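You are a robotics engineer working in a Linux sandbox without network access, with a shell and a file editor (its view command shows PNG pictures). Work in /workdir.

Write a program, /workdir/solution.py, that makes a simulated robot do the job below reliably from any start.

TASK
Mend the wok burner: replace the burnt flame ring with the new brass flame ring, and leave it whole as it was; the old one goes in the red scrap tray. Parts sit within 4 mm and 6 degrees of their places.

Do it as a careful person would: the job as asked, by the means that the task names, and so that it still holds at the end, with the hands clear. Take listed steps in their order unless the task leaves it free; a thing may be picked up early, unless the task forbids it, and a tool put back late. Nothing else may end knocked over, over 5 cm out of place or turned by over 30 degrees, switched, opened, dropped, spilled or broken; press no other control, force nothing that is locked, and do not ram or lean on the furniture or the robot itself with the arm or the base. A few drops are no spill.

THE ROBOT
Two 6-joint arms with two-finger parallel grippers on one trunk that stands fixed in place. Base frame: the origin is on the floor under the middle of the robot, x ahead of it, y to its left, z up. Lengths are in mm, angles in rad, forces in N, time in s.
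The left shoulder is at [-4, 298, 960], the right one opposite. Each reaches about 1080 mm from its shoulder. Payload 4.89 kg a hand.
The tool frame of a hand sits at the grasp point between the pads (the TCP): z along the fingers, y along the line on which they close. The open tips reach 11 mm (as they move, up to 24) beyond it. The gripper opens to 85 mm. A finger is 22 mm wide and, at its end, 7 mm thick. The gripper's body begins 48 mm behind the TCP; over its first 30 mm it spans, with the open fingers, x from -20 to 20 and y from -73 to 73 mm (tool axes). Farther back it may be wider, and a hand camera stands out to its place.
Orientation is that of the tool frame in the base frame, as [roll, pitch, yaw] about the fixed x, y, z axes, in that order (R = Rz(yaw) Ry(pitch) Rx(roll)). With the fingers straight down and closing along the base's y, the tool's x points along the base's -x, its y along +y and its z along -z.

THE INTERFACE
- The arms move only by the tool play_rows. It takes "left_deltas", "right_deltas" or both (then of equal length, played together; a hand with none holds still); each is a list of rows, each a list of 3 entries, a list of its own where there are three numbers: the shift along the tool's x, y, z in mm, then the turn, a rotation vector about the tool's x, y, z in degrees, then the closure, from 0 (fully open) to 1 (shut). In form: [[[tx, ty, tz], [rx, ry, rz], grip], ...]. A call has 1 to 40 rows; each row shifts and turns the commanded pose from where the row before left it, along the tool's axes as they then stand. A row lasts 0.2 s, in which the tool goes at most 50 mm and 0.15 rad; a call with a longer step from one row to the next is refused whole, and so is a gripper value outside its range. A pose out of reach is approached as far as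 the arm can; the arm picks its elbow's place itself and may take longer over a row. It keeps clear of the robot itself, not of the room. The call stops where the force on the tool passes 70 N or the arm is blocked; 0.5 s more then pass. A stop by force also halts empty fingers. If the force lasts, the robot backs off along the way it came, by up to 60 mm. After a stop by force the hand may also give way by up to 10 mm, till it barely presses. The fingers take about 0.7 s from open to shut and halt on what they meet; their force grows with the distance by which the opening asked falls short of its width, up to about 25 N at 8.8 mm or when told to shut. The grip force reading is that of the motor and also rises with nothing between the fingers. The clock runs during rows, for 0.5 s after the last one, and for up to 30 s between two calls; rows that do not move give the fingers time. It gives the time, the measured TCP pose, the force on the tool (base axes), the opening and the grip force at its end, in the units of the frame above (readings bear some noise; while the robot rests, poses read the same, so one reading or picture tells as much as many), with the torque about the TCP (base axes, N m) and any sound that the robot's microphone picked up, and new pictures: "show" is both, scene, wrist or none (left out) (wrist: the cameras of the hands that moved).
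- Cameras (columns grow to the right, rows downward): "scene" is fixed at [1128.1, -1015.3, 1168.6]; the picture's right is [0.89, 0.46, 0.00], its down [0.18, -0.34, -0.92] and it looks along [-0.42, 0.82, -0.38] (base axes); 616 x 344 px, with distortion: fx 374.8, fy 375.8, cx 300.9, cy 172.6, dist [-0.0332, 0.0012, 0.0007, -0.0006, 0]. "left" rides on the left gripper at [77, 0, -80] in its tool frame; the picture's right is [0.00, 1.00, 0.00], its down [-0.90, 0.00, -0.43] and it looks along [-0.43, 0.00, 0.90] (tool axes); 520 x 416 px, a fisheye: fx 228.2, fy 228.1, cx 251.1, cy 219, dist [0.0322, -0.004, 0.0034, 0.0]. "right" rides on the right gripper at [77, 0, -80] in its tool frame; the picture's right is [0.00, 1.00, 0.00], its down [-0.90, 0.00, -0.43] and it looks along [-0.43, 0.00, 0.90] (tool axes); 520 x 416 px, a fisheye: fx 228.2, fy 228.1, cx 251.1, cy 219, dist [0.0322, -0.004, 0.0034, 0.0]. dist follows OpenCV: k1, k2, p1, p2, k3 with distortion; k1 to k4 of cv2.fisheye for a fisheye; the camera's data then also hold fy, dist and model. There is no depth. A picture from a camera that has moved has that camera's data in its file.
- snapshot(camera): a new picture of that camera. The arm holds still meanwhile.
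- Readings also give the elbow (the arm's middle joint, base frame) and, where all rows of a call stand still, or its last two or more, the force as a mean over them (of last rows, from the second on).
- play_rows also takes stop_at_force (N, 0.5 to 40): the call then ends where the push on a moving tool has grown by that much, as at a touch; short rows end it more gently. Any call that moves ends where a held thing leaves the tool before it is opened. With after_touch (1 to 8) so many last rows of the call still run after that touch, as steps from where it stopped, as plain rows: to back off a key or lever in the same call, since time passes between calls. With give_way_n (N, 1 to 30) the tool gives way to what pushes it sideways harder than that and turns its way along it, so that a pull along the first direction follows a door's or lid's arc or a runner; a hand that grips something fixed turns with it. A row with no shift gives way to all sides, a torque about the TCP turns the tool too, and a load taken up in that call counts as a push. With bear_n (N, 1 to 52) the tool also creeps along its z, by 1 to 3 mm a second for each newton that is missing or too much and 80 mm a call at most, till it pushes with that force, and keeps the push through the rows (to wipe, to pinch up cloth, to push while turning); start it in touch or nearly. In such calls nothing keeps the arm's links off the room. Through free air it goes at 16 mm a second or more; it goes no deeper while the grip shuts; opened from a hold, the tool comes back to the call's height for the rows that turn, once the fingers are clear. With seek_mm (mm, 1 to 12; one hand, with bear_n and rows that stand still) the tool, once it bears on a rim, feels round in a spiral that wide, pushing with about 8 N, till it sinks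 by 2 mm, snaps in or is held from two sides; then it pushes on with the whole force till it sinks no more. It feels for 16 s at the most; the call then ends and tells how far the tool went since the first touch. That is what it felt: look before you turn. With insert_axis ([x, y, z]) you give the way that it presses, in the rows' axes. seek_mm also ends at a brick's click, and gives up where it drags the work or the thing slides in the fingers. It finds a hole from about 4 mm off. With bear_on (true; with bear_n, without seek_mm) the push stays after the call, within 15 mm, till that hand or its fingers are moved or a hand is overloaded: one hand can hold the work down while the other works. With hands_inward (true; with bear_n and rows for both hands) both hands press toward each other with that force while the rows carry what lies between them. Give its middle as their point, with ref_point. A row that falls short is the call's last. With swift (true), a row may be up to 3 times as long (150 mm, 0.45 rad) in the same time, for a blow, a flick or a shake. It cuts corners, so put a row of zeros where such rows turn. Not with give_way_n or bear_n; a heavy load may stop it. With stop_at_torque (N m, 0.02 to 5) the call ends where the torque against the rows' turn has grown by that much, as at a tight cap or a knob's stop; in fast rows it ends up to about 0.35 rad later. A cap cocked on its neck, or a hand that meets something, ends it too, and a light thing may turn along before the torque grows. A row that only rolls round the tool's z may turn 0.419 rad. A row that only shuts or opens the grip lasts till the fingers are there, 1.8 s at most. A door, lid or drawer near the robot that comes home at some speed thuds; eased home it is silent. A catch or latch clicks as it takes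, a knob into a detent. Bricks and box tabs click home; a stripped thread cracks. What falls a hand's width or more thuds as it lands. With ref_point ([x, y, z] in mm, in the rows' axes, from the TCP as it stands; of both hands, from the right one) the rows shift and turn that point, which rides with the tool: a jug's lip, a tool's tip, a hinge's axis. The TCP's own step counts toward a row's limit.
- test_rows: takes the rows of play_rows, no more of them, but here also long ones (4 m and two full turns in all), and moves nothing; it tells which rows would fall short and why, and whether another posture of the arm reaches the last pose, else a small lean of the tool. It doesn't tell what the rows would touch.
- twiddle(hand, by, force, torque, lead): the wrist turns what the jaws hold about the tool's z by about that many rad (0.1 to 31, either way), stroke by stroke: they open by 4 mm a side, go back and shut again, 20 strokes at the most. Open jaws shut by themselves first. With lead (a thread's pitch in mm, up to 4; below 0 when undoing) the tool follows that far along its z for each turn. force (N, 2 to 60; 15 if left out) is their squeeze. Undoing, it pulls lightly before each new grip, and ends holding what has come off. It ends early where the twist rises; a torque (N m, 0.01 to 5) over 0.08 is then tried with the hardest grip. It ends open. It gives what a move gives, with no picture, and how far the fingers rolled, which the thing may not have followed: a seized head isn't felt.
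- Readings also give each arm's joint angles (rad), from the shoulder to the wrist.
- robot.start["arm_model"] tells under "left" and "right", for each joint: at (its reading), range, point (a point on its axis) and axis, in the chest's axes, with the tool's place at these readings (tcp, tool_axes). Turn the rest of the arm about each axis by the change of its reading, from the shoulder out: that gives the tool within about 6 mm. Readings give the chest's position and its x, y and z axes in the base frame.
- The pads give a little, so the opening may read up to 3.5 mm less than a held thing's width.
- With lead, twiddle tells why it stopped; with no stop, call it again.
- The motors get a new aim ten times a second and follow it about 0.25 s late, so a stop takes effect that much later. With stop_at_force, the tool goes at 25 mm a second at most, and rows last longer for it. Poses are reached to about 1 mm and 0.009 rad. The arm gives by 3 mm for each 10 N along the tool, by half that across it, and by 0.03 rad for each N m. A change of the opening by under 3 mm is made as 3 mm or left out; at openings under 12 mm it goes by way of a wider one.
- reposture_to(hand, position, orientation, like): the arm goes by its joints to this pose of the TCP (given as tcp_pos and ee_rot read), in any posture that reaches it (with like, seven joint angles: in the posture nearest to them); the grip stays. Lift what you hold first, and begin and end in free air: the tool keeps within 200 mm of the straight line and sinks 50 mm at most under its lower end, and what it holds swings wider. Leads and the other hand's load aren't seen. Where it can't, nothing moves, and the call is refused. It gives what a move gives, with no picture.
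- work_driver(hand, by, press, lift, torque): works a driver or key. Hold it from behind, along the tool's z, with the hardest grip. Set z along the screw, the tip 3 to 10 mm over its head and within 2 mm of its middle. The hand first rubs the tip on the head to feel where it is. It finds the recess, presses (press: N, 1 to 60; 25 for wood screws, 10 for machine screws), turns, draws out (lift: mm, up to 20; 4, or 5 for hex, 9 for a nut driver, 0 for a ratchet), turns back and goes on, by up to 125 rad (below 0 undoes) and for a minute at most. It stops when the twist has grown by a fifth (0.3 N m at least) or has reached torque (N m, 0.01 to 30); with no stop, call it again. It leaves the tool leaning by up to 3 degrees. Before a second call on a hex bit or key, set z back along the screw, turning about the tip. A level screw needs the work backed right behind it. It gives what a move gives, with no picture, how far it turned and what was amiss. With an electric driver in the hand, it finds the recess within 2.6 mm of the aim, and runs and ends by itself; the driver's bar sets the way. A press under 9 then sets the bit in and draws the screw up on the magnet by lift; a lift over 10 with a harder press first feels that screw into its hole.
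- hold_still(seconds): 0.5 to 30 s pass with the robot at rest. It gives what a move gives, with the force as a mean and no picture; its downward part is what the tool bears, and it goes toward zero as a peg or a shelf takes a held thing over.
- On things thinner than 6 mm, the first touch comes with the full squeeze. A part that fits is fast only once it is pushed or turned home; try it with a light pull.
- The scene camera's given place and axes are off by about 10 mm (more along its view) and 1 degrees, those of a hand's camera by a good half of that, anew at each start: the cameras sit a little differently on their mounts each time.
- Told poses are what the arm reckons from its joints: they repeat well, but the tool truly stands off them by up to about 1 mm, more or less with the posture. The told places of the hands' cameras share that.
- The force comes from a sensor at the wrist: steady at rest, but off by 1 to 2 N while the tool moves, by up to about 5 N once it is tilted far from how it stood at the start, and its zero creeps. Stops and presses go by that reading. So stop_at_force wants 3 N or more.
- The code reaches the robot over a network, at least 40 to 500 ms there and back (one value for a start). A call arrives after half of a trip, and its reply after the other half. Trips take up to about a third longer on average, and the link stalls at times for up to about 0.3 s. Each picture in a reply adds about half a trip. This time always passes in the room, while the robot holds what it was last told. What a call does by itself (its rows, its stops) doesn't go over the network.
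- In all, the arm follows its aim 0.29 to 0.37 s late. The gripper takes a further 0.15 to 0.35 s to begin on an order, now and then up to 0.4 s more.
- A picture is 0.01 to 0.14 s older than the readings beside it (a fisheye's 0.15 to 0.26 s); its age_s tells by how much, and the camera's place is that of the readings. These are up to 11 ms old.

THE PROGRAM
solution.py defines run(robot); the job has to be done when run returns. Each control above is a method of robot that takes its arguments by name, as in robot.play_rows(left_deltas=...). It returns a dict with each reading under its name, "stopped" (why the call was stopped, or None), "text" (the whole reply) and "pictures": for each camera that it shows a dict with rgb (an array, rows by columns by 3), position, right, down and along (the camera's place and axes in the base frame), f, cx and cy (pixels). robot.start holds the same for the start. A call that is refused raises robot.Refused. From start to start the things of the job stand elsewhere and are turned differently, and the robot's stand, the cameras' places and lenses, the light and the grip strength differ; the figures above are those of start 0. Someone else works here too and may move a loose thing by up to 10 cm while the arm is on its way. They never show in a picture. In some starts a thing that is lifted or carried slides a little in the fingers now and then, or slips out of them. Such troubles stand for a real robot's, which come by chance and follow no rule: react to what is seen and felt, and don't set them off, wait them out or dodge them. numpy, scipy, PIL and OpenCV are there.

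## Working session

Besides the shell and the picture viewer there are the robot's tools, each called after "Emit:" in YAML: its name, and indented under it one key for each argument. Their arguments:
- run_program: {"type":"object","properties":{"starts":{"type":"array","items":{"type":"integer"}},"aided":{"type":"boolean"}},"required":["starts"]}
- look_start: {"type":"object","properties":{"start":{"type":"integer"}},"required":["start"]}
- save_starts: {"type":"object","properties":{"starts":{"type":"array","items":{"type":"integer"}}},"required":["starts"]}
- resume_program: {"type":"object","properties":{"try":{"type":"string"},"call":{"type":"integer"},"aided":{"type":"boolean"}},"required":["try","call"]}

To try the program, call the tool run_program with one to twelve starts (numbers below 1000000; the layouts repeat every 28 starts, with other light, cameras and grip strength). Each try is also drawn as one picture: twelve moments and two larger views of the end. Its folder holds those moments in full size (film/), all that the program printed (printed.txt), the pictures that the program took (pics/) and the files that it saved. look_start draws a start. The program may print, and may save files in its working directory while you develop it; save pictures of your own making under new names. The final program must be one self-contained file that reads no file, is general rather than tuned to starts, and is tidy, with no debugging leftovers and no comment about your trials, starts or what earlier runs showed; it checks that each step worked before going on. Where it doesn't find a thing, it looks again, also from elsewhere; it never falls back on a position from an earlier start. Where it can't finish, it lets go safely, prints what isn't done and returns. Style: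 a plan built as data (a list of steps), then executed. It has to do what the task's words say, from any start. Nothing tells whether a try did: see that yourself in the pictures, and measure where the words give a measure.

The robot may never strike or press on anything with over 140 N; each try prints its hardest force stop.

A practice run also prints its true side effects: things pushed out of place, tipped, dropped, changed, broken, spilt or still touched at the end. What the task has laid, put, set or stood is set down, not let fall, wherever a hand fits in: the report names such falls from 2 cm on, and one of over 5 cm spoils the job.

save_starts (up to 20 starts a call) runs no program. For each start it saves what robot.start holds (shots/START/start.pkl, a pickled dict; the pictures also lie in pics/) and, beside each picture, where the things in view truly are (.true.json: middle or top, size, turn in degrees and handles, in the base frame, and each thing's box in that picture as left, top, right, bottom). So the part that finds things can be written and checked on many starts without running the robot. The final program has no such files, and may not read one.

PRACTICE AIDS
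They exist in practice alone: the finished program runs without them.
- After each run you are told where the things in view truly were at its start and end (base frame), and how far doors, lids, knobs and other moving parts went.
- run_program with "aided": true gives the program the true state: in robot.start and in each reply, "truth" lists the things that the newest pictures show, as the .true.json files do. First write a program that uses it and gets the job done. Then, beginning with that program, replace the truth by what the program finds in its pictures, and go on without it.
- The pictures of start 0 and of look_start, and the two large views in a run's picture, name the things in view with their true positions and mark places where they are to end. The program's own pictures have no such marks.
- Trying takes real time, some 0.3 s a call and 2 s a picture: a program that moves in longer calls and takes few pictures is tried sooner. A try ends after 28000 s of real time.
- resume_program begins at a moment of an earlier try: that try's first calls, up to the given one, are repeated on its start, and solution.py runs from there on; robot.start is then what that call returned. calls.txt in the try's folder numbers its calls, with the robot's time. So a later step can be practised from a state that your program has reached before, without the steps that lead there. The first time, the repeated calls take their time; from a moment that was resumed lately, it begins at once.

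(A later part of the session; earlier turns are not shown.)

```bash
cd /workdir && cat src/c_vision.py
```

```text
# ---------------------------------------------------------------- sight

MOUNT = placed((77, 0, -80), np.array([[0, 1, 0], [-0.90279, 0, -0.43008], [-0.43008, 0, 0.90279]]).T)


@dataclass(eq=False)
class Camera:
    """A hand camera and its pose in the tool's frame, as far as that has been measured."""

    mount: np.ndarray = field(default_factory=MOUNT.copy)


def blurred(image, sigma):
    return cv2.GaussianBlur(image, (0, 0), sigma)


def sampled(image, pixels):
    pixels = pixels.astype(np.float32)
    return np.float32(cv2.remap(image, pixels[..., 0], pixels[..., 1], cv2.INTER_LINEAR,
                                borderMode=cv2.BORDER_REPLICATE))


class Picture:
    """A picture of a hand camera, with the edges and colours in it."""

    DIRECTIONS, VOTE = 12, 16

    def __init__(self, data, camera, opening):
        axes = Rotation.from_matrix(np.transpose([data['right'], data['down'], data['along']]))
        self.tool = placed(data['position'], axes.as_matrix()) @ inverse(MOUNT)
        self.data, self.camera = data, camera
        self.size = data['rgb'].shape[:2]
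        self.depth = self.free_depth(int(np.clip(round(opening), 0, 85)))
        image = blurred(data['rgb'].astype(np.float32), 0.7)
        self.slopes = [np.int16(cv2.Sobel(image, -1, *order).round()) for order in ((1, 0), (0, 1))]
        grain = np.median(np.linalg.norm(self.slopes[0], axis=2)[self.depth > 1000])
        self.faint = np.float32(1.5 * grain + 0.096 * blurred(image.mean(2), 2.5))
        self.edge_maps = None

    @property
    def pose(self):
        return self.tool @ self.camera.mount

    def from_hand(self):
        """The same picture with its place given in the tool's frame."""
        picture = copy(self)
        picture.tool = np.eye(4)
        return picture

    def without(self, things, printed):
        """The same picture, blind to the things' edges and to all of the printed ones among them."""
        points, tangents = visible_edges(self, things, things)
        lines = self.project(points[:, None] + np.linspace(-5, 5, 9)[:, None] * tangents[:, None])
        directions = bearing((lines[:, -1] - lines[:, 0]).T)
        rows, columns = self.cells(lines[:, :, None] + list(product(range(-2, 3), repeat=2)))
        known = abs(np.cos(self.steepest()[1][rows, columns] - directions[:, None, None])) < 0.3
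        blind = np.zeros(self.size, np.uint8)
        for thing in set(printed) & set(things):
            blind[self.cells(self.project(carry(thing.pose, thing.shape.skin)))] = 1
        blind = cv2.morphologyEx(blind, cv2.MORPH_CLOSE, np.ones((21, 21)))
        blind[rows[known], columns[known]] = 1
        picture = copy(self)
        picture.faint, picture.edge_maps = self.faint + np.float32(1e4) * blind, None
        return picture

    def steepest(self):
        """For each pixel, the steepest slope of colour and its direction."""
        du, dv = np.float32(self.slopes)
        uu, uv, vv = (blurred((a * b).sum(2), 1.0) for a, b in ((du, du), (du, dv), (dv, dv)))
        return np.sqrt(np.hypot(uu - vv, 2 * uv)), np.arctan2(2 * uv, uu - vv) / 2

    @cached_property
    def colour(self):
        """For each pixel, its tint against the picture's usual one; the angle is the hue."""
        levels = np.log(blurred(self.data['rgb'].astype(np.float32), 0.7) + 10)
        levels -= np.median(levels[self.depth > 1000], axis=0)
        return np.complex64(levels @ np.exp(1j * circle(3)) * (self.depth > 1000))

    def pixels(self, local):
        """Where points that are given in the camera's frame show."""
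        data = self.data
        off_axis = np.hypot(local[..., 0], local[..., 1]) + 1e-9
        angle = np.arctan2(off_axis, local[..., 2])
        bent = angle * np.polyval([*data['dist'][::-1], 1], angle ** 2)
        return (local[..., :2] * (bent / off_axis)[..., None] * (data['f'], data['fy'])
                + (data['cx'], data['cy']))

    def project(self, points):
        return self.pixels(carry(inverse(self.pose), points))

    def cells(self, pixels):
        """Row and column indices of pixels, held within the picture."""
        return tuple(np.clip(pixels[..., 1 - k] + 0.5, 0, self.size[k] - 1).astype(np.int16)
                     for k in (0, 1))

    def free_depth(self, opening):
        """How far each pixel sees before the hand is in the way; 0 outside the lens's view."""
        hand = hand_skin(opening, 2.0)
        palm = (abs(hand[:, 1]) < opening / 2 + 1) & (hand[:, 2] > -56) & (hand[:, 2] < -47)
        local = carry(inverse(self.camera.mount), hand[~palm])
        local = local[local[:, 2] > 30]
        depth = np.full(self.size, 1e4, np.float32)
        np.minimum.at(depth, self.cells(self.pixels(local)), np.linalg.norm(local, axis=1))
        depth = cv2.dilate(cv2.erode(depth, np.ones((9, 9))), np.ones((7, 7)))
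        rows, columns = np.indices(depth.shape)
        depth[np.hypot(columns - self.data['cx'], rows - self.data['cy']) > 246] = 0
        depth[:5] = depth[-5:] = depth[:, :5] = depth[:, -5:] = 0
        return depth

    def shows(self, points, things=()):
        """Which points are in view, hidden neither by the hand nor by the things."""
        back = self.pose[:3, 3] - points
        length = np.linalg.norm(back, axis=-1)
        seen = length < self.depth[self.cells(self.project(points))]
        along = np.r_[1.2:12:1.2, 12:125:3.5][:, None]
        for thing in things:
            rays = points[seen, None] + along * (back[seen] / length[seen, None])[:, None]
            seen[seen] = thing.distance(rays).min(1) > -0.3
        return seen

    def strength(self, slope, faint):
        """0 for a slope of brightness that may be mere grain, up to 1 for a clear edge."""
        return np.clip((slope / faint - 1) / 1.5, 0, 1)

    def crossings(self, points, tangents, width):
        """The edges that run alongside the projected edge points, within width pixels.

        Gives for each point how its crosswise place in the picture changes as the point moves,
        and the crosswise offsets and strengths of the edges beside it.
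        """
        pixels = self.project(points)
        change = self.project(points[:, None] + 0.1 * np.eye(3)) - pixels[:, None]
        along = np.einsum('nk,nkj->nj', tangents, change)
        along /= np.linalg.norm(along, axis=1, keepdims=True) + 1e-12
        across = along[:, ::-1] * (-1, 1)
        offsets = np.arange(-round(width) - 1, round(width) + 1.5)
        line = pixels[:, None] + offsets[:, None] * across[:, None]
        du, dv = (sum(sampled(slope, line + k * along[:, None]) for k in (-1.5, 0, 1.5)) / 3
                  for slope in self.slopes)
        slope, astray = (np.linalg.norm(du * way[:, :1, None] + dv * way[:, 1:, None], axis=2)
                         for way in (across, along))
        before, here, after = slope[:, :-2], slope[:, 1:-1], slope[:, 2:]
        peak = (here >= before) & (here > after) & (here > 1.8 * astray[:, 1:-1])
        fine = 0.5 * (before - after) / np.minimum(before - 2 * here + after, -1e-6)
        strength = peak * self.strength(here, sampled(self.faint, line[:, 1:-1]))
        best = np.argsort(-strength * np.log1p(here / 8), axis=1)[:, :int(2 + width / 3)]
        return (10 * np.einsum('nkj,nj->nk', change, across),
                np.take_along_axis(offsets[1:-1] + fine * peak, best, 1),
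                np.take_along_axis(strength, best, 1))

    def bears_out(self, points, tangents):
        """For each edge point, from 0 to 1, how well the picture shows an edge just there."""
        if not len(points):
            return np.zeros(0)
        _, offsets, strengths = self.crossings(points, tangents, 3)
        return (strengths * np.exp(-0.5 * offsets ** 2)).max(1)

    def edge_evidence(self, cells, directions):
        """How much more than their surroundings these pixels look like edges of these directions."""
        if self.edge_maps is None:
            slope, normal = self.steepest()
            ridge = slope > blurred(slope, 2.0) * 1.1
            strength = ridge * self.strength(slope, self.faint) * (self.depth > 1000)
            maps = [strength * (abs(np.cos(normal - a / 2)) < 0.3) for a in circle(self.DIRECTIONS)]
            maps = [blurred(cv2.dilate(m.astype(np.float32), np.ones((4, 4))), 1.5) for m in maps]
            self.edge_maps = np.int8(self.VOTE * (maps - blurred(np.mean(maps, axis=0), 6.0)))
        angle = np.arctan2(directions[..., 1], directions[..., 0])
        return self.edge_maps[(np.round(angle * self.DIRECTIONS / np.pi).astype(int)
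                               % self.DIRECTIONS, *cells)]

    def paint_evidence(self, cells, hue):
        """How much these pixels look like paint of this hue."""
        colour = self.colour[cells]
        likeness = np.exp(-(wrapped(np.angle(colour) - hue) / 0.35) ** 2)
        return np.int8(self.VOTE * np.clip(abs(colour) / 0.3, 0, 1) * likeness)


def visible_edges(picture, things, scene):
    """The things' edge points that the picture shows, and the edges' directions there."""
    points = np.vstack([carry(thing.pose, thing.shape.edges) for thing in things])
    tangents = np.vstack([thing.shape.tangents @ thing.pose[:3, :3].T for thing in things])
    seen = picture.shows(points, scene)
    return points[seen], tangents[seen]


def agreement(pictures, things, scene):
    """The share of the things' visible edges that the pictures bear out."""
    found = [picture.bears_out(*visible_edges(picture, things, scene)) for picture in pictures]
    return sum(map(np.sum, found)) / (sum(map(len, found)) + 5)


def twist_rows(rates, points, about):
    """How the points' crosswise offsets change with a shift and a turn in the frame about."""
    return np.hstack([rates @ about[:3, :3], np.cross(points - about[:3, 3], rates) @ about[:3, :3]])


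def best_twist(rows, offsets, strengths, sofar, guesses, blurs):
    """The twist that best brings edge points onto the edges found beside them.

    Twists are in units of their expected spread. Each guess is improved while the blur shrinks.
    """
    for blur in blurs:
        miss = offsets - (guesses @ rows.T)[..., None]
        likeness = strengths * np.exp(-0.5 * (miss / blur) ** 2)
        total = likeness.sum(2) + 0.15
        weights = likeness.sum(2) / total / (blur + 0.5) ** 2
        pull = (likeness * miss).sum(2) / total / (blur + 0.5) ** 2
        merit = np.log(likeness.max(2) + 0.15).sum(1) / 3 - ((guesses + sofar) ** 2).sum(1) / 2
        stiffness = (weights[:, None] * rows.T) @ rows + np.eye(len(sofar))
        guesses = guesses + np.linalg.solve(stiffness, (pull @ rows - guesses - sofar)[..., None])[..., 0]
    return guesses[merit.argmax()]


def fit(pictures, scene, free, camera=None):
    """Moves things till their edges lie on those in the pictures.

    free lists (thing, frame, spread): how far the thing may shift along and turn about the axes
    of that frame. A camera that is given has its mount fitted as well.
    """
    spread = np.concatenate([spread for _, _, spread in free] + [[5] * 3 + [0.012] * 3] * bool(camera))
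    origins = [thing.pose for thing, _, _ in free]
    mount = camera.mount if camera else None
    twist = np.zeros(len(spread))
    for reach, count in ((2.5, 48), (0.5, 12), (0, 1)):
        found = []
        for picture, (k, (thing, about, _)) in product(pictures, enumerate(free)):
            points, tangents = visible_edges(picture, [thing], scene)
            if not len(points):
                continue
            rates = picture.crossings(points, tangents, 1)[0]
            rows = np.zeros((len(points), len(spread)))
            rows[:, 6 * k:6 * k + 6] = twist_rows(rates, points, about)
            if camera:
                rows[:, -6:] = -twist_rows(rates, points, picture.pose)
            found.append((picture, points, tangents, rows * spread))
        if not found:
            return
        rows = np.vstack([item[3] for item in found])
        width = np.clip(reach * np.percentile(np.linalg.norm(rows, axis=1), 80), 3, 30)
        offsets, strengths = (np.vstack(part) for part in zip(*(
            picture.crossings(points, tangents, width)[1:] for picture, points, tangents, _ in found)))
        guesses = np.random.default_rng(0).normal(size=(count, len(spread))) * reach / 2.5
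        guesses[0] = 0
        some = slice(None, None, 1 + len(rows) * count // 40000)
        blurs = np.geomspace(max(width / 6, 1.0), 0.7 + reach / 4, 10)
        twist += best_twist(rows[some], offsets[some], strengths[some], twist, guesses, blurs)
        moves = [shift(*move[:3]) @ turn(*move[3:]) for move in (twist * spread).reshape(-1, 6)]
        for (thing, about, _), origin, move in zip(free, origins, moves):
            thing.put(about @ move @ inverse(about) @ origin, thing.parent)
        if camera:
            camera.mount = mount @ moves[-1]


class Evidence:
    """What several pictures tell of edges and paint at the points of a grid over the table.

    The grid has layers, one above the other. Things are sought at so many levels of them.
    """

    LAYER = 6.0

    def __init__(self, pictures, centre, half, cell, levels=1):
        self.pictures, self.cell, self.levels = pictures, cell, levels
        self.cells, self.changes, self.stacks = {}, {}, {}
        x, y = (middle + np.arange(-half, half + 1, cell) for middle in centre[:2])
        self.grid = np.stack(np.meshgrid(x, y, [0], indexing='ij'), -1)[:, :, 0]

    def pixels(self, picture, layer):
        return picture.project(self.grid + (TABLE + layer * self.LAYER) * UP)

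    def plane(self, picture, layer, sought):
        """One picture's evidence in a layer, for an edge's direction (a tuple) or for a hue."""
        if (picture, layer) not in self.cells:
            self.cells[picture, layer] = picture.cells(self.pixels(picture, layer))
        cells, storey = self.cells[picture, layer], layer // 12 * 12 + 4
        if not isinstance(sought, tuple):
            return picture.paint_evidence(cells, sought)
        if (picture, storey) not in self.changes:
            here, above = (self.pixels(picture, storey + k) for k in (0, self.cell / self.LAYER))
            self.changes[picture, storey] = np.float32([*np.gradient(here, axis=(0, 1)), above - here])
        return picture.edge_evidence(cells, np.tensordot(np.float32(sought), self.changes[picture, storey], 1))

    def stack(self, first, sought):
        """The evidence of all pictures at each level, from the first layer up."""
        base = first - first % self.levels
        if (base, sought) not in self.stacks:
            self.stacks[base, sought] = np.int16([
                np.sum([self.plane(picture, layer, sought) for picture in self.pictures], axis=0)
                for layer in range(base, base + 2 * self.levels - 1)])
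        return self.stacks[base, sought][first - base:first - base + self.levels]

    def votes(self, points, sought):
        """For each shift over the grid, the mean evidence for what is sought at these points."""
        size = len(self.grid)
        total = np.zeros((self.levels, size, size), np.int16)
        cells = np.round((points - TABLE * UP) / (self.cell, self.cell, self.LAYER)).astype(int)
        for (i, j, first), kind in zip(cells.tolist(), sought):
            if max(abs(i), abs(j)) < size:
                total[:, max(-i, 0):size - i, max(-j, 0):size - j] += (
                    self.stack(first, kind)[:, max(i, 0):size + i, max(j, 0):size + j])
        return total / np.float32(len(points))

    def candidates(self, thing, scene, poses, count, possible):
        """The likeliest poses of a thing: the given ones, turned about z and moved over the grid."""
        group, shape, ranked = [other for other in scene if other.rides_on(thing)], thing.shape, []
        yaws = circle(int(np.pi * np.linalg.norm(shape.high - shape.middle) / self.cell * 0.8))
        for pose in poses:
            thing.put(pose, None)
            points, tangents, paint = from_above(group, 120 if self.levels == 1 else 45)
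            for yaw in yaws[(abs(wrapped(yaws)) <= shape.period / 2) | (not is_level(pose))]:
                spin = turn(z=yaw)
                score = self.votes(carry(spin, points), rounded_directions(carry(spin, tangents)))
                if shape.hue is not None:
                    score += self.votes(carry(spin, paint), [shape.hue] * len(paint)) / 2
                best = score.max(0)
                peaks = np.argwhere(best >= cv2.dilate(best, np.ones((9, 9))))
                for i, j in peaks[np.argsort(-best[tuple(peaks.T)])[:3 * count // self.levels + 2]]:
                    offset = self.grid[i, j] + score[:, i, j].argmax() * self.LAYER * UP
                    ranked.append((best[i, j], shift(*offset) @ spin @ pose))
        chosen = []
        for _, pose in sorted(ranked, key=lambda item: -item[0])[:2500]:
            known = any(shape.alike(pose, other, 0.3 * shape.radius, 0.45) for other in chosen)
            if not known and possible(pose):
                chosen.append(pose)
                if len(chosen) == count:
                    break
        return chosen


def rounded_directions(tangents):
    """The tangents as tuples, each rounded to one of a few directions."""
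    x, y, z = (tangents * np.where(tangents[:, 1:2] > 0, 1, -1)).T
    yaw, rise = np.round(np.arctan2(y, x) / 0.26) * 0.26, np.round(np.arcsin(z) / 0.35) * 0.35
    return zip(np.cos(yaw) * np.cos(rise), np.sin(yaw) * np.cos(rise), np.sin(rise))


def from_above(group, count):
    """Some points on edges, their directions, and some painted points, all open to the sky."""
    def open_ones(points):
        free = np.flatnonzero(distance_to(group, points[:, None] + np.r_[1.5:90:3][:, None] * UP).min(1) > 0.2)
        return free[np.linspace(0, len(free) - 1, min(len(free), count)).astype(int)]

    points = np.vstack([carry(thing.pose, thing.shape.edges) for thing in group])
    tangents = np.vstack([thing.shape.tangents @ thing.pose[:3, :3].T for thing in group])
    flat = abs(tangents[:, 2]) < 0.93
    points, tangents = points[flat], tangents[flat]
    paint = carry(group[0].pose, group[0].shape.skin)
    keep = open_ones(points)
    return points[keep], tangents[keep], paint[open_ones(paint)[::3]]
```

```bash
cd /workdir && cat src/d_arm.py src/e_grasps.py
```

```text
# ---------------------------------------------------------------- the arm

class Arm:
    """One arm: what it can reach, and its moves in terms of poses of the tool."""

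    FULL_OPENING = 85.0

    def __init__(self, robot, side):
        self.robot, self.side, self.reading = robot, side, robot.start
        self.outward = 1 if side == 'left' else -1
        self.base = np.add(robot.start['chest position'], robot.start['arm_model'][side]['point'][0])
        self.aim = self.measured
        self.asked_opening = min(self.opening, self.FULL_OPENING)
        self.camera = Camera()
        self.skews = []

    @property
    def measured(self):
        axes = Rotation.from_euler('xyz', self.reading[self.side + '_ee_rot']).as_matrix()
        return placed(self.reading[self.side + '_tcp_pos'], axes)

    @property
    def position(self):
        """The TCP as read, less the reading's steady offset from the cameras' told places."""
        return self.measured[:3, 3] - np.median(self.skews, axis=0)

    @property
    def force(self):
        return np.array(self.reading[self.side + '_contact_force'])

    @property
    def opening(self):
        return self.reading[self.side + '_width']

    def posture(self, pose):
        """The first joint's angle, the span from shoulder to wrist and the last joint's angle."""
        wrist = pose[:3, 3] - 242 * pose[:3, 2] - self.base
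        pan = bearing(wrist) + self.outward * np.arcsin(134 / max(np.hypot(*wrist[:2]), 134))
        ahead = np.array([np.cos(pan), np.sin(pan), 0])
        link = np.cross(pose[:3, 2], np.cross(UP, ahead))
        link /= np.linalg.norm(link)
        span = np.hypot((wrist - 100 * link) @ ahead, (wrist - 100 * link)[2])
        return pan, span, np.arctan2(link @ pose[:3, 1], -link @ pose[:3, 0])

    def reaches(self, pose, spare=0.0):
        _, span, roll = self.posture(pose)
        off_base = np.linalg.norm((pose[:3, 3] - self.base)[:2])
        return (260 + spare < span < 808 - spare and abs(roll) < 2.95 - spare / 100
                and off_base > 320 + spare and pose[0, 3] > 320)

    def swing(self, pose):
        """The heading, unwound as the last joint has it, and the lean off straight down."""
        pan, _, roll = self.posture(pose)
        slant = pose @ inverse(fingers_down())
        _, _, z, w = Rotation.from_matrix(slant[:3, :3]).as_quat()
        heading = pan - roll + wrapped(2 * np.arctan2(z, w) - pan + roll)
        return np.r_[heading, rotation_vector(turn(z=-heading) @ slant)]

    def drawn_in(self, pose):
        """The pose, moved toward the shoulder if the arm is too short for it."""
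        inward = (self.base - pose[:3, 3]) * (1, 1, 0)
        for _ in range(2):
            excess = max(self.posture(pose)[1] - 810, 0)
            pose = shift(*inward * excess / np.linalg.norm(inward)) @ pose
        return pose

    def path(self, start, goal, step):
        """Poses from start to goal, one for each row, that keep the joints off their stops."""
        a, b = self.swing(start), self.swing(goal)
        way = goal[:3, 3] - start[:3, 3]
        count = int(max(np.linalg.norm(way) / step, np.linalg.norm(b - a) / 0.13)) + 1
        poses = [start]
        for share in np.linspace(0, 1, count + 1)[1:]:
            heading, *lean = a + share * (b - a)
            pose = shift(*start[:3, 3] + share * way) @ turn(z=heading) @ turn(*lean) @ fingers_down()
            pose = self.drawn_in(pose)
            stride = (pose - poses[-1])[:3, 3]
            poses += [shift(*-stride / 2) @ pose, pose] if np.linalg.norm(stride) > 49 else [pose]
        return poses[1:]

    def play(self, poses, **options):
        """Goes through the poses, a row for each, and tells whether it got through unstopped."""
        closure = 1 - self.asked_opening / self.FULL_OPENING
        for first in range(0, len(poses), 40):
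            chunk = poses[first:first + 40]
            steps = [inverse(a) @ b for a, b in zip([self.aim, *chunk], chunk)]
            rows = [[step[:3, 3].tolist(), np.degrees(rotation_vector(step)).tolist(), closure]
                    for step in steps]
            self.reading = self.robot.play_rows(**{self.side + '_deltas': rows}, **options)
            if self.reading['stopped'] or 'out of reach' in self.reading['text']:
                self.aim = self.measured
                return False
            self.aim = chunk[-1]
        return True

    def move(self, *goals, step=40.0):
        """Goes through the goals and comes to rest."""
        poses = [self.aim]
        for goal in goals:
            poses += self.path(poses[-1], goal, step)
        return self.play(poses[1:] + poses[-1:] * 2)

    def feel(self, way, force, step):
        """Shifts the tool by way until it touches, and tells how much of the way is left."""
        start, length = self.aim, np.linalg.norm(way)
        if self.play(self.path(start, shift(*way) @ start, step), stop_at_force=force):
            return 0.0
        gone = (self.aim - start)[:3, 3] @ way / length
        self.aim = shift(*way * gone / length) @ start
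        return length - gone

    def set_opening(self, opening):
        self.asked_opening = opening
        self.play([self.aim])

    def rest(self):
        self.play([self.aim] * 2)

    def look(self):
        data = self.robot.snapshot(camera=self.side)['pictures'][self.side]
        picture = Picture(data, self.camera, self.opening)
        self.aim = picture.tool
        self.skews.append((self.measured - picture.tool)[:3, 3])
        return picture



# ---------------------------------------------------------------- grasps, places and steps

@dataclass(eq=False)
class Grasp:
    """The tool's pose in a part's frame, the opening to come with and the part's width there.

    Grasps of one kind differ only by a turn about a round part's axis. A loose one has no kind.
    """

    pose: np.ndarray
    opening: int
    width: float
    cost: float
    kind: tuple


def wall_grasps(radius, top, lowest, opening, width, pitches):
    """One finger inside a round wall and one outside, their lowest corners at that height."""
    for azimuth, side, pitch in product(circle(24), (-1, 1), pitches):
        height = lowest + fingertip_reach(width) * np.cos(pitch) + 11 * abs(np.sin(pitch))
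        pose = (turn(z=azimuth) @ shift(radius - 1.3 * abs(pitch), 0, top)
                @ fingers_down(side * np.pi / 2, pitch) @ shift(z=(top - height) / np.cos(pitch)))
        yield Grasp(pose, opening, width, 4 * abs(pitch), (side, pitch))


def cap_grasps():
    """Across the cap's rim."""
    for heading, pitch in product(circle(24), (0, 0.25, -0.25, 0.785, -0.785, 1.57, -1.57)):
        tips = shift(8 * np.sin(pitch), 0, 1.7 + 11 * abs(np.sin(pitch)))
        pose = turn(z=heading) @ tips @ fingers_down(0, pitch) @ shift(z=-fingertip_reach(51.6))
        yield Grasp(pose, 72, 51.6, 4 * abs(pitch), (pitch,))


def from_below(grasps, top):
    """The like grasps of a part that lies upside down, with that height of it on the table."""
    for grasp in grasps:
        yield replace(grasp, pose=shift(z=top) @ OVER @ grasp.pose, cost=grasp.cost + 4,
                      kind=(*grasp.kind, -1))


def support_grasps():
    """By the faces or, for a support that lies flat, from the arm's tip to the outer edge."""
    for heading, pitch in product((np.pi, 0), wrapped(circle(40))):
        pose = shift(-5, 0, 24) @ fingers_down(heading, pitch) @ shift(z=-9)
        yield Grasp(pose, 34, 12.0, 2 * abs(pitch) + 1.5 * (heading == 0), (heading, pitch))
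    for heading, side, pitch, depth in product((np.pi / 2, -np.pi / 2), (-1, 1), (0.7, 0.85, 1.57), (4, 1.5)):
        axes = fingers_down(heading, side * pitch)
        tips = -20.2, np.sign(axes[1, 2]) * (depth - 11 * np.cos(pitch)), 21 - 11 * np.cos(pitch)
        pose = shift(*tips) @ axes @ shift(z=-fingertip_reach(71.5))
        yield Grasp(pose, 85, 71.5, 9 - depth / 2, (heading, side, pitch, depth))


@lru_cache(maxsize=None)
def grasps_of(shape):
    """The ways to hold a part of this shape, best first."""
    if shape is SUPPORT:
        grasps = support_grasps()
    elif shape is CAP:
        grasps = chain(cap_grasps(), from_below(cap_grasps(), 16))
    elif shape is SHIELD:
        grasps = wall_grasps(75.5, 30, 8, 26, 4.9, (0, 0.25, -0.25, 0.6, -0.6))
    else:
        pitches = 0, 0.15, 0.3, 0.45, 0.6, 0.75
        grasps = chain(wall_grasps(31.1, 22, 8, 42, 25.5, pitches),
                       from_below(wall_grasps(35.1, 22, 8, 50, 33.8, pitches), 22))
    return sorted(grasps, key=lambda grasp: grasp.cost)


def opposite_spots(part, skin):
    """Middle, direction and length of lines through a part whose ends can be pinched."""
    depths = np.arange(77.0)
    for point in RANDOM.choice(skin, 2500):
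        axis = unit(RANDOM.normal(0, 0.12, 3) - part.normal(point))
        inside = part.distance(point + depths[:, None] * axis) < 0
        for length in depths[1:][inside[:-1] & ~inside[1:]]:
            if abs(axis[2]) < 0.8 and length > 4 and part.normal(point + length * axis) @ axis > 0.9:
                yield point + length / 2 * axis, axis, length


def loose_grasps(part):
    """Grasps by whatever is at hand, for a part that lies awkwardly."""
    skin = carry(part.pose, np.vstack([solid.skin(2.0) for solid in part.shape.solids]))
    for (middle, axis, length), spread in product(opposite_spots(part, skin), (0.05, 0.25, 0.5) * 2):
        aside, depth = RANDOM.uniform((-9, 1), (9, 8))
        tips = (shift(*middle) @ turn(z=bearing(axis) - np.pi / 2) @ turn(x=np.arcsin(axis[2]))
                @ fingers_down(RANDOM.choice((0, np.pi)), RANDOM.normal(0, spread)) @ shift(aside, 0, depth))
        x, y, z = carry(inverse(tips), skin).T
        y = y[(abs(x) < 12) & (z < 1) & (abs(y) < length / 2 + 8)]
        width = np.ptp(y)
        if width < min(length + 5, 77):
            tool = tips @ shift(0, y.min() + width / 2, -fingertip_reach(width))
            cost = np.linalg.norm(middle - part.middle) / 40 + abs(aside) / 20 - depth / 8 - tilt(tool)
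            yield Grasp(inverse(part.pose) @ tool, min(int(width) + 10, 85), width, cost, None)


def backed(tool, distance):
    """The tool drawn back along its pads, as nearly upward as they allow."""
    way = UP - tool[:3, 1] * tool[2, 1]
    return shift(*way * distance / np.linalg.norm(way)) @ tool


@dataclass(eq=False)
class Place:
    """Poses for a part, best first, in the frame of the thing that takes it (or else the base's).

    depth is how far the part sinks into a fitting place; any_yaw lets it stand turned any way.
    """

    name: str
    on: Thing
    poses: list
    depth: float = 0.0
    any_yaw: bool = False

    def in_base(self, pose):
        return pose if self.on is None else self.on.pose @ pose

    def holds(self, part):
        slack = 3.5 if self.depth else 15.0
        return any(part.shape.alike(self.in_base(pose), part.pose, slack, 0.09) for pose in self.poses)


@dataclass
class Step:
    """Bring a part to a place; without one, set it aside on the table.

    With look_first, the part should be there already, and is moved only if it is not.
    """

    part: Thing
    place: Place = None
    look_first: bool = False

    def is_done(self):
        if self.place:
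            return self.place.holds(self.part)
        return self.part.parent is None and tilt(self.part.pose) < 0.1

    def __str__(self):
        verb = 'see' if self.look_first else 'put'
        return f'{verb} the {self.part.name} {self.place.name if self.place else "aside"}'
```

```bash
cd /workdir && cat src/f_cell.py
```

```text
# ---------------------------------------------------------------- the work table

class Bench:
    """What is known of the table, and how to look at it and move over it."""

    FOUND = 0.45

    def __init__(self, robot):
        self.robot = robot
        self.arms = [Arm(robot, side) for side in ('left', 'right')]
        self.arm = None
        self.hand = Thing('hand', None, np.eye(4))
        self.load = self.grasp = self.gripped = self.lost = None
        self.true_hold = False
        self.frame = Thing('burner frame', FRAME)
        self.burnt_ring = Thing('burnt flame ring', BURNT_RING, RING_SEAT, self.frame)
        self.shield = Thing('wind shield', SHIELD, SHIELD_SEAT, self.frame)
        self.cap = Thing('burner cap', CAP, CAP_SEAT, self.frame)
        self.supports = [Thing(f'pan support {k + 1}', SUPPORT, socket, self.frame)
                         for k, socket in enumerate(SOCKETS)]
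        self.block = Thing('slotted block', BLOCK)
        self.brass_ring = Thing('brass flame ring', BRASS_RING)
        self.tray = Thing('scrap tray', TRAY)
        self.leaflet = Thing('leaflet', LEAFLET)
        self.table = Thing('table', TABLE_TOP)
        self.things = [self.frame, self.burnt_ring, self.shield, self.cap, *self.supports,
                       self.block, self.brass_ring, self.tray, self.leaflet]

    @property
    def scene(self):
        """The things whose places are known."""
        return [thing for thing in self.things if thing.root.local is not None]

    def on_table(self, point, margin=0.0):
        if self.table.local is None:
            return True
        local = carry(inverse(self.table.pose), point)
        return bool(np.all(abs(local[:2]) < TABLE_TOP.high[:2] - margin))

    # -- moving

    def reaches(self, tool, spare=0.0):
        """Whether the arm gets there from above, and stays well off the wall behind the table."""
        if self.table.local is not None:
            wrist_line = carry(inverse(self.table.pose) @ tool, [(0, 0, 0), (0, 0, -242)])
            if wrist_line[:, 1].max() > TABLE_TOP.high[1] - 170 - spare:
                return False
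        return tilt(tool) > np.pi - 1.0 + spare / 100 and self.arm.reaches(tool, spare)

    def clearance(self, tool, opening, ignoring=None, step=6.0):
        """The room round the hand, and round its load (were it to slide) unless that is ignored."""
        points = carry(tool, hand_skin(int(np.clip(opening, 0, 85)), step))
        if self.load not in (None, ignoring):
            load = carry(tool @ self.load.local, self.load.shape.skin)
            points = np.vstack([points, load, load - 20 * UP])
        others = [thing for thing in self.scene if thing not in (self.load, ignoring)]
        return min(distance_to(others, points).min(), points[:, 2].min() - TABLE)

    def check_hold(self):
        """Raises a mishap if the load has left the fingers or has tumbled between them."""
        self.hand.local = self.arm.aim
        if self.load and ('held thing left' in (self.arm.reading.get('stopped') or '')
                          or self.arm.opening < max(self.grasp.width - 9, self.grasp.width / 3)):
            part = self.load
            self.arm.set_opening(0)
            note('LOST', part.name, self.arm.opening, part.pose[:3, 3])  # dev
            self.grasp, self.true_hold = replace(self.grasp, width=self.arm.opening), False
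            if self.arm.opening < 2:
                self.lost, self.load = part, None
                part.put(part.pose, self.table)
            raise Mishap(f'the {part.name} has slipped')

    def go(self, *goals, step=40.0):
        through = self.arm.move(*goals, step=step)
        self.check_hold()
        if not through:
            raise Mishap('the arm was stopped on its way')

    def feel(self, way, force=6.0, step=5.0):
        """Goes the way till the hand touches something, and tells how much of it is left."""
        left = self.arm.feel(way, force, step)
        self.check_hold()
        return left

    def travel(self, goal):
        """Up as far as is needed to clear everything, across, and down by feel."""
        start, opening = self.arm.aim, max(self.arm.opening, self.arm.asked_opening)
        lowest = min(start[2, 3], goal[2, 3])
        if np.linalg.norm((goal - start)[:2, 3]) > 60:
            lowest = max(lowest, TABLE + 125)
        for height in np.arange(lowest, TABLE + 500, 10.0):
            a, b = (self.arm.drawn_in(raised(pose, max(height - pose[2, 3], 0))) for pose in (start, goal))
            if all(self.clearance(pose, opening) > 16 for pose in [b, a, *self.arm.path(a, b, 20)]):
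                break
        self.go(a, a, b, step=30.0 if self.load else 45.0)
        if b[2, 3] > goal[2, 3] + 1:
            if self.feel((goal - b)[:3, 3]) > 1:
                raise Mishap('something is in the way')
            self.arm.rest()

    # -- looking

    def look(self):
        picture = self.arm.look()
        self.hand.local = picture.tool
        return picture

    def viewpoint(self, target, distance, swing, pitch):
        """A free pose of the tool that shows the target from about that side, if there is one."""
        ahead = bearing(target - self.arm.base)
        for more, lean, farther in product((0, -0.4, -0.7), (0, 0.3, 0.6), (0, 50, 100)):
            axes = fingers_down(ahead + swing * (1 + more), pitch + lean)
            camera = axes @ MOUNT
            sight = camera[:3, :3] @ (0, -np.sin(0.3), np.cos(0.3))
            tool = shift(*target - (distance + farther) * sight - camera[:3, 3]) @ axes
            if self.reaches(tool, 5) and self.clearance(tool, 85) > 30:
                return tool
        return None

    def views(self, target, sides):
        """Pictures of the target from these sides: (distance, swing off the arm's bearing, pitch)."""
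        pictures = []
        for side in sides:
            tool = self.viewpoint(target, *side)
            if tool is not None:
                if not self.load:
                    self.arm.asked_opening = Arm.FULL_OPENING
                self.travel(tool)
                pictures.append(self.look())
        return pictures

    def gap(self, thing, pose):
        """How far the thing, in that pose, is from all others; below 0 if it is partly in one."""
        others = [other for other in self.scene if not other.rides_on(thing)]
        theirs = np.vstack([np.zeros(3), *(carry(other.pose, other.shape.skin) for other in others)])
        return min(distance_to(others, carry(pose, thing.shape.skin)).min(),
                   thing.shape.distance(carry(inverse(pose), theirs)).min())

    def has_room(self, thing, pose):
        return self.on_table(pose[:3, 3]) and self.gap(thing, pose) > -4.5

    def fit_standing(self, thing, pictures, spread, rise=0.6):
        """Fits a thing that stands on the table, and tells how well the pictures agree."""
        thing.put(thing.shape.laid(thing.pose), None)
        swivel = spread / thing.shape.radius * bool(thing.shape.period or not is_level(thing.pose))
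        fit(pictures, self.scene,
            [(thing, shift(*thing.middle), (spread, spread, rise, 0.002, 0.002, swivel))])
        return agreement(pictures, [thing], self.scene)

    def search(self, thing, pictures, centre, half, possible=None, rise=0.6, needed=FOUND):
        """Seeks a standing thing within half of the centre, and tells whether it is found."""
        former, cell = thing.local, 4 + half / 300
        thing.local = thing.shape.rests[0] if former is None else thing.shape.laid(former)
        thing.local = shift(*-thing.middle[:2]) @ thing.local
        evidence = Evidence(pictures, centre, half, cell)
        scene = self.scene + [thing] * (thing not in self.things)
        fitted = [(0.0, former)]
        for pose in evidence.candidates(thing, scene, [thing.pose], 4, possible or partial(self.has_room, thing)):
            thing.put(pose, None)
            fitted.append((self.fit_standing(thing, pictures, cell, rise), thing.local))
        score, pose = max(fitted, key=lambda item: item[0])
        thing.local = pose if score > needed else former
        note('search', thing.name, [round(s, 2) for s, _ in fitted[1:]], told(pose))  # dev
        return score > needed

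    def find(self, thing, pictures, centre, half, **options):
        """Seeks a standing thing in the pictures, and failing that in more from elsewhere."""
        if pictures and self.search(thing, pictures, centre, half, **options):
            return
        for offset, swing in (((0, 0), 0), ((-1, 0), 1), ((1, 0), -1), ((0, -1), 1), ((0, 1), -1)):
            target = np.r_[centre[:2] + np.multiply(offset, min(half, 400) / 2), TABLE]
            fresh = self.views(target, [(400, 0.3 * swing, 0.2), (370, 1.5 * swing or 1.5, 0)])
            pictures += fresh
            if fresh and self.search(thing, fresh, centre, half, **options):
                return
        raise Failure(f'the {thing.name} is not to be found')

    def keep_track(self, thing, pictures, needed=FOUND):
        """Fits a standing thing anew or else seeks it, and tells whether it was where expected."""
        def little_turned(pose):
            return thing.shape.alike(pose, former, np.inf, 1.0) and self.has_room(thing, pose)

        if thing in (None, self.table):
            return True
        former, tool, opening = thing.local, self.arm.aim, self.arm.asked_opening
        score = self.fit_standing(thing, pictures, 2.5)
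        note('track', thing.name, round(score, 2), told(inverse(former) @ thing.pose))  # dev
        if score < needed:
            thing.local = former
            self.find(thing, [], thing.middle, 170, possible=little_turned)
        unmoved = thing.shape.alike(former, thing.local, 6.0, 0.05)
        if unmoved and score < needed:
            self.arm.asked_opening = opening
            self.travel(tool)
        return unmoved

    def review(self, pictures):
        """Seeks each standing thing that the pictures should show, but do not."""
        for thing in self.scene:
            shown = sum(len(visible_edges(picture, [thing], self.scene)[0]) for picture in pictures)
            if thing.parent is None and shown > len(thing.shape.edges) / 3:
                with suppress(Failure):
                    self.keep_track(thing, pictures)

    # -- the first look round

    def find_burner(self):
        """Seeks the burner from where the hands are, turning them if need be."""
        pictures = [Picture(self.robot.start['pictures'][arm.side], arm.camera, arm.opening)
                    for arm in self.arms]
        for swing in (0, 0.8, -0.8):
            for arm in self.arms:
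                arm.move(shift(*arm.aim[:3, 3]) @ fingers_down(swing * -arm.outward, 0.45))
                pictures.append(arm.look())
            if self.search(self.frame, pictures, (750, 0), 700, rise=3.0, needed=0.3):
                return pictures
        raise Failure('the burner is not to be found')

    def calibrate(self, arm, pictures, things, spread=4.0):
        """Measures how an arm's camera sits on its hand, together with the things' places."""
        for thing in things:
            thing.put(thing.shape.laid(thing.pose), None)
        free = [(thing, thing.pose, (spread, spread, 0.3, 0.001, 0.001, spread / thing.shape.radius))
                for thing in things]
        fit([picture for picture in pictures if picture.camera is arm.camera], self.scene, free, arm.camera)
        note('mount', told(inverse(MOUNT) @ arm.camera.mount), [told(t.pose) for t in things])  # dev

    def survey(self):
        """Finds everything, chooses the arm to work with and draws the other one back."""
        pictures = self.find_burner()
        burner = self.frame.middle
        self.arm, idle = sorted(self.arms, key=lambda arm: np.linalg.norm(arm.base - burner))
        idle.move(shift(*idle.base + (350, 0, 190)) @ fingers_down())
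        pictures += self.views(burner, [(400, 0, 0.3), (370, 1.6, 0)])
        self.calibrate(self.arm, pictures, [self.frame])
        self.calibrate(idle, pictures, [self.frame], 0.1)
        work = [self.frame, self.block, self.brass_ring, self.tray]
        for thing in work[1:]:
            self.find(thing, pictures, burner, 520)
        self.calibrate(self.arm, pictures, work)
        self.calibrate(idle, pictures, work, 0.1)
        self.find_table(pictures, work)
        self.find_leaflet(pictures)
        pictures += self.views(burner + 30 * UP, [(220, 2.6, 0), (200, 0.4, 0.2), (230, -1.6, 0.1)])
        self.calibrate(self.arm, pictures, work)
        self.turn_valve_right(pictures[-5:])
        if not self.keep_track(self.frame, pictures[-3:]):
            self.turn_valve_right(self.views(self.frame.middle, [(300, 0, 0.2), (300, 1.6, 0)]))

    def find_table(self, pictures, things):
        """Finds the table under the things. Its y axis is to point away from the robot."""
        def under_all(pose):
            return np.all(abs(carry(inverse(pose), middles)[:, :2]) < TABLE_TOP.high[:2] - 30)

        middles = np.array([thing.middle for thing in things])
        self.find(self.table, pictures, middles.mean(0), 850, possible=under_all)
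        if inverse(self.table.pose)[1, 3] > 0:
            self.table.local = self.table.pose @ turn(z=np.pi)

    def find_leaflet(self, pictures):
        """Finds the leaflet, if there is one: it stands on the table and faces the robot."""
        def faces_robot(pose):
            return (pose[:3, 0] @ self.table.pose[:3, 1] > 0.7 and self.gap(self.leaflet, pose) > 0
                    and all(map(self.on_table, carry(pose, [(-96, -190, 0), (-96, 190, 0)]))))

        with suppress(Failure):
            self.find(self.leaflet, pictures, self.frame.middle, 560, possible=faces_robot)

    def turn_valve_right(self, pictures):
        """The frame looks much the same at each third of a turn; only its valve tells them apart."""
        def score(pose):
            self.frame.local = pose
            return agreement(pictures, [self.frame], self.scene)

        self.frame.local = max([self.frame.pose @ turn(z=a) for a in circle(3)], key=score)
```

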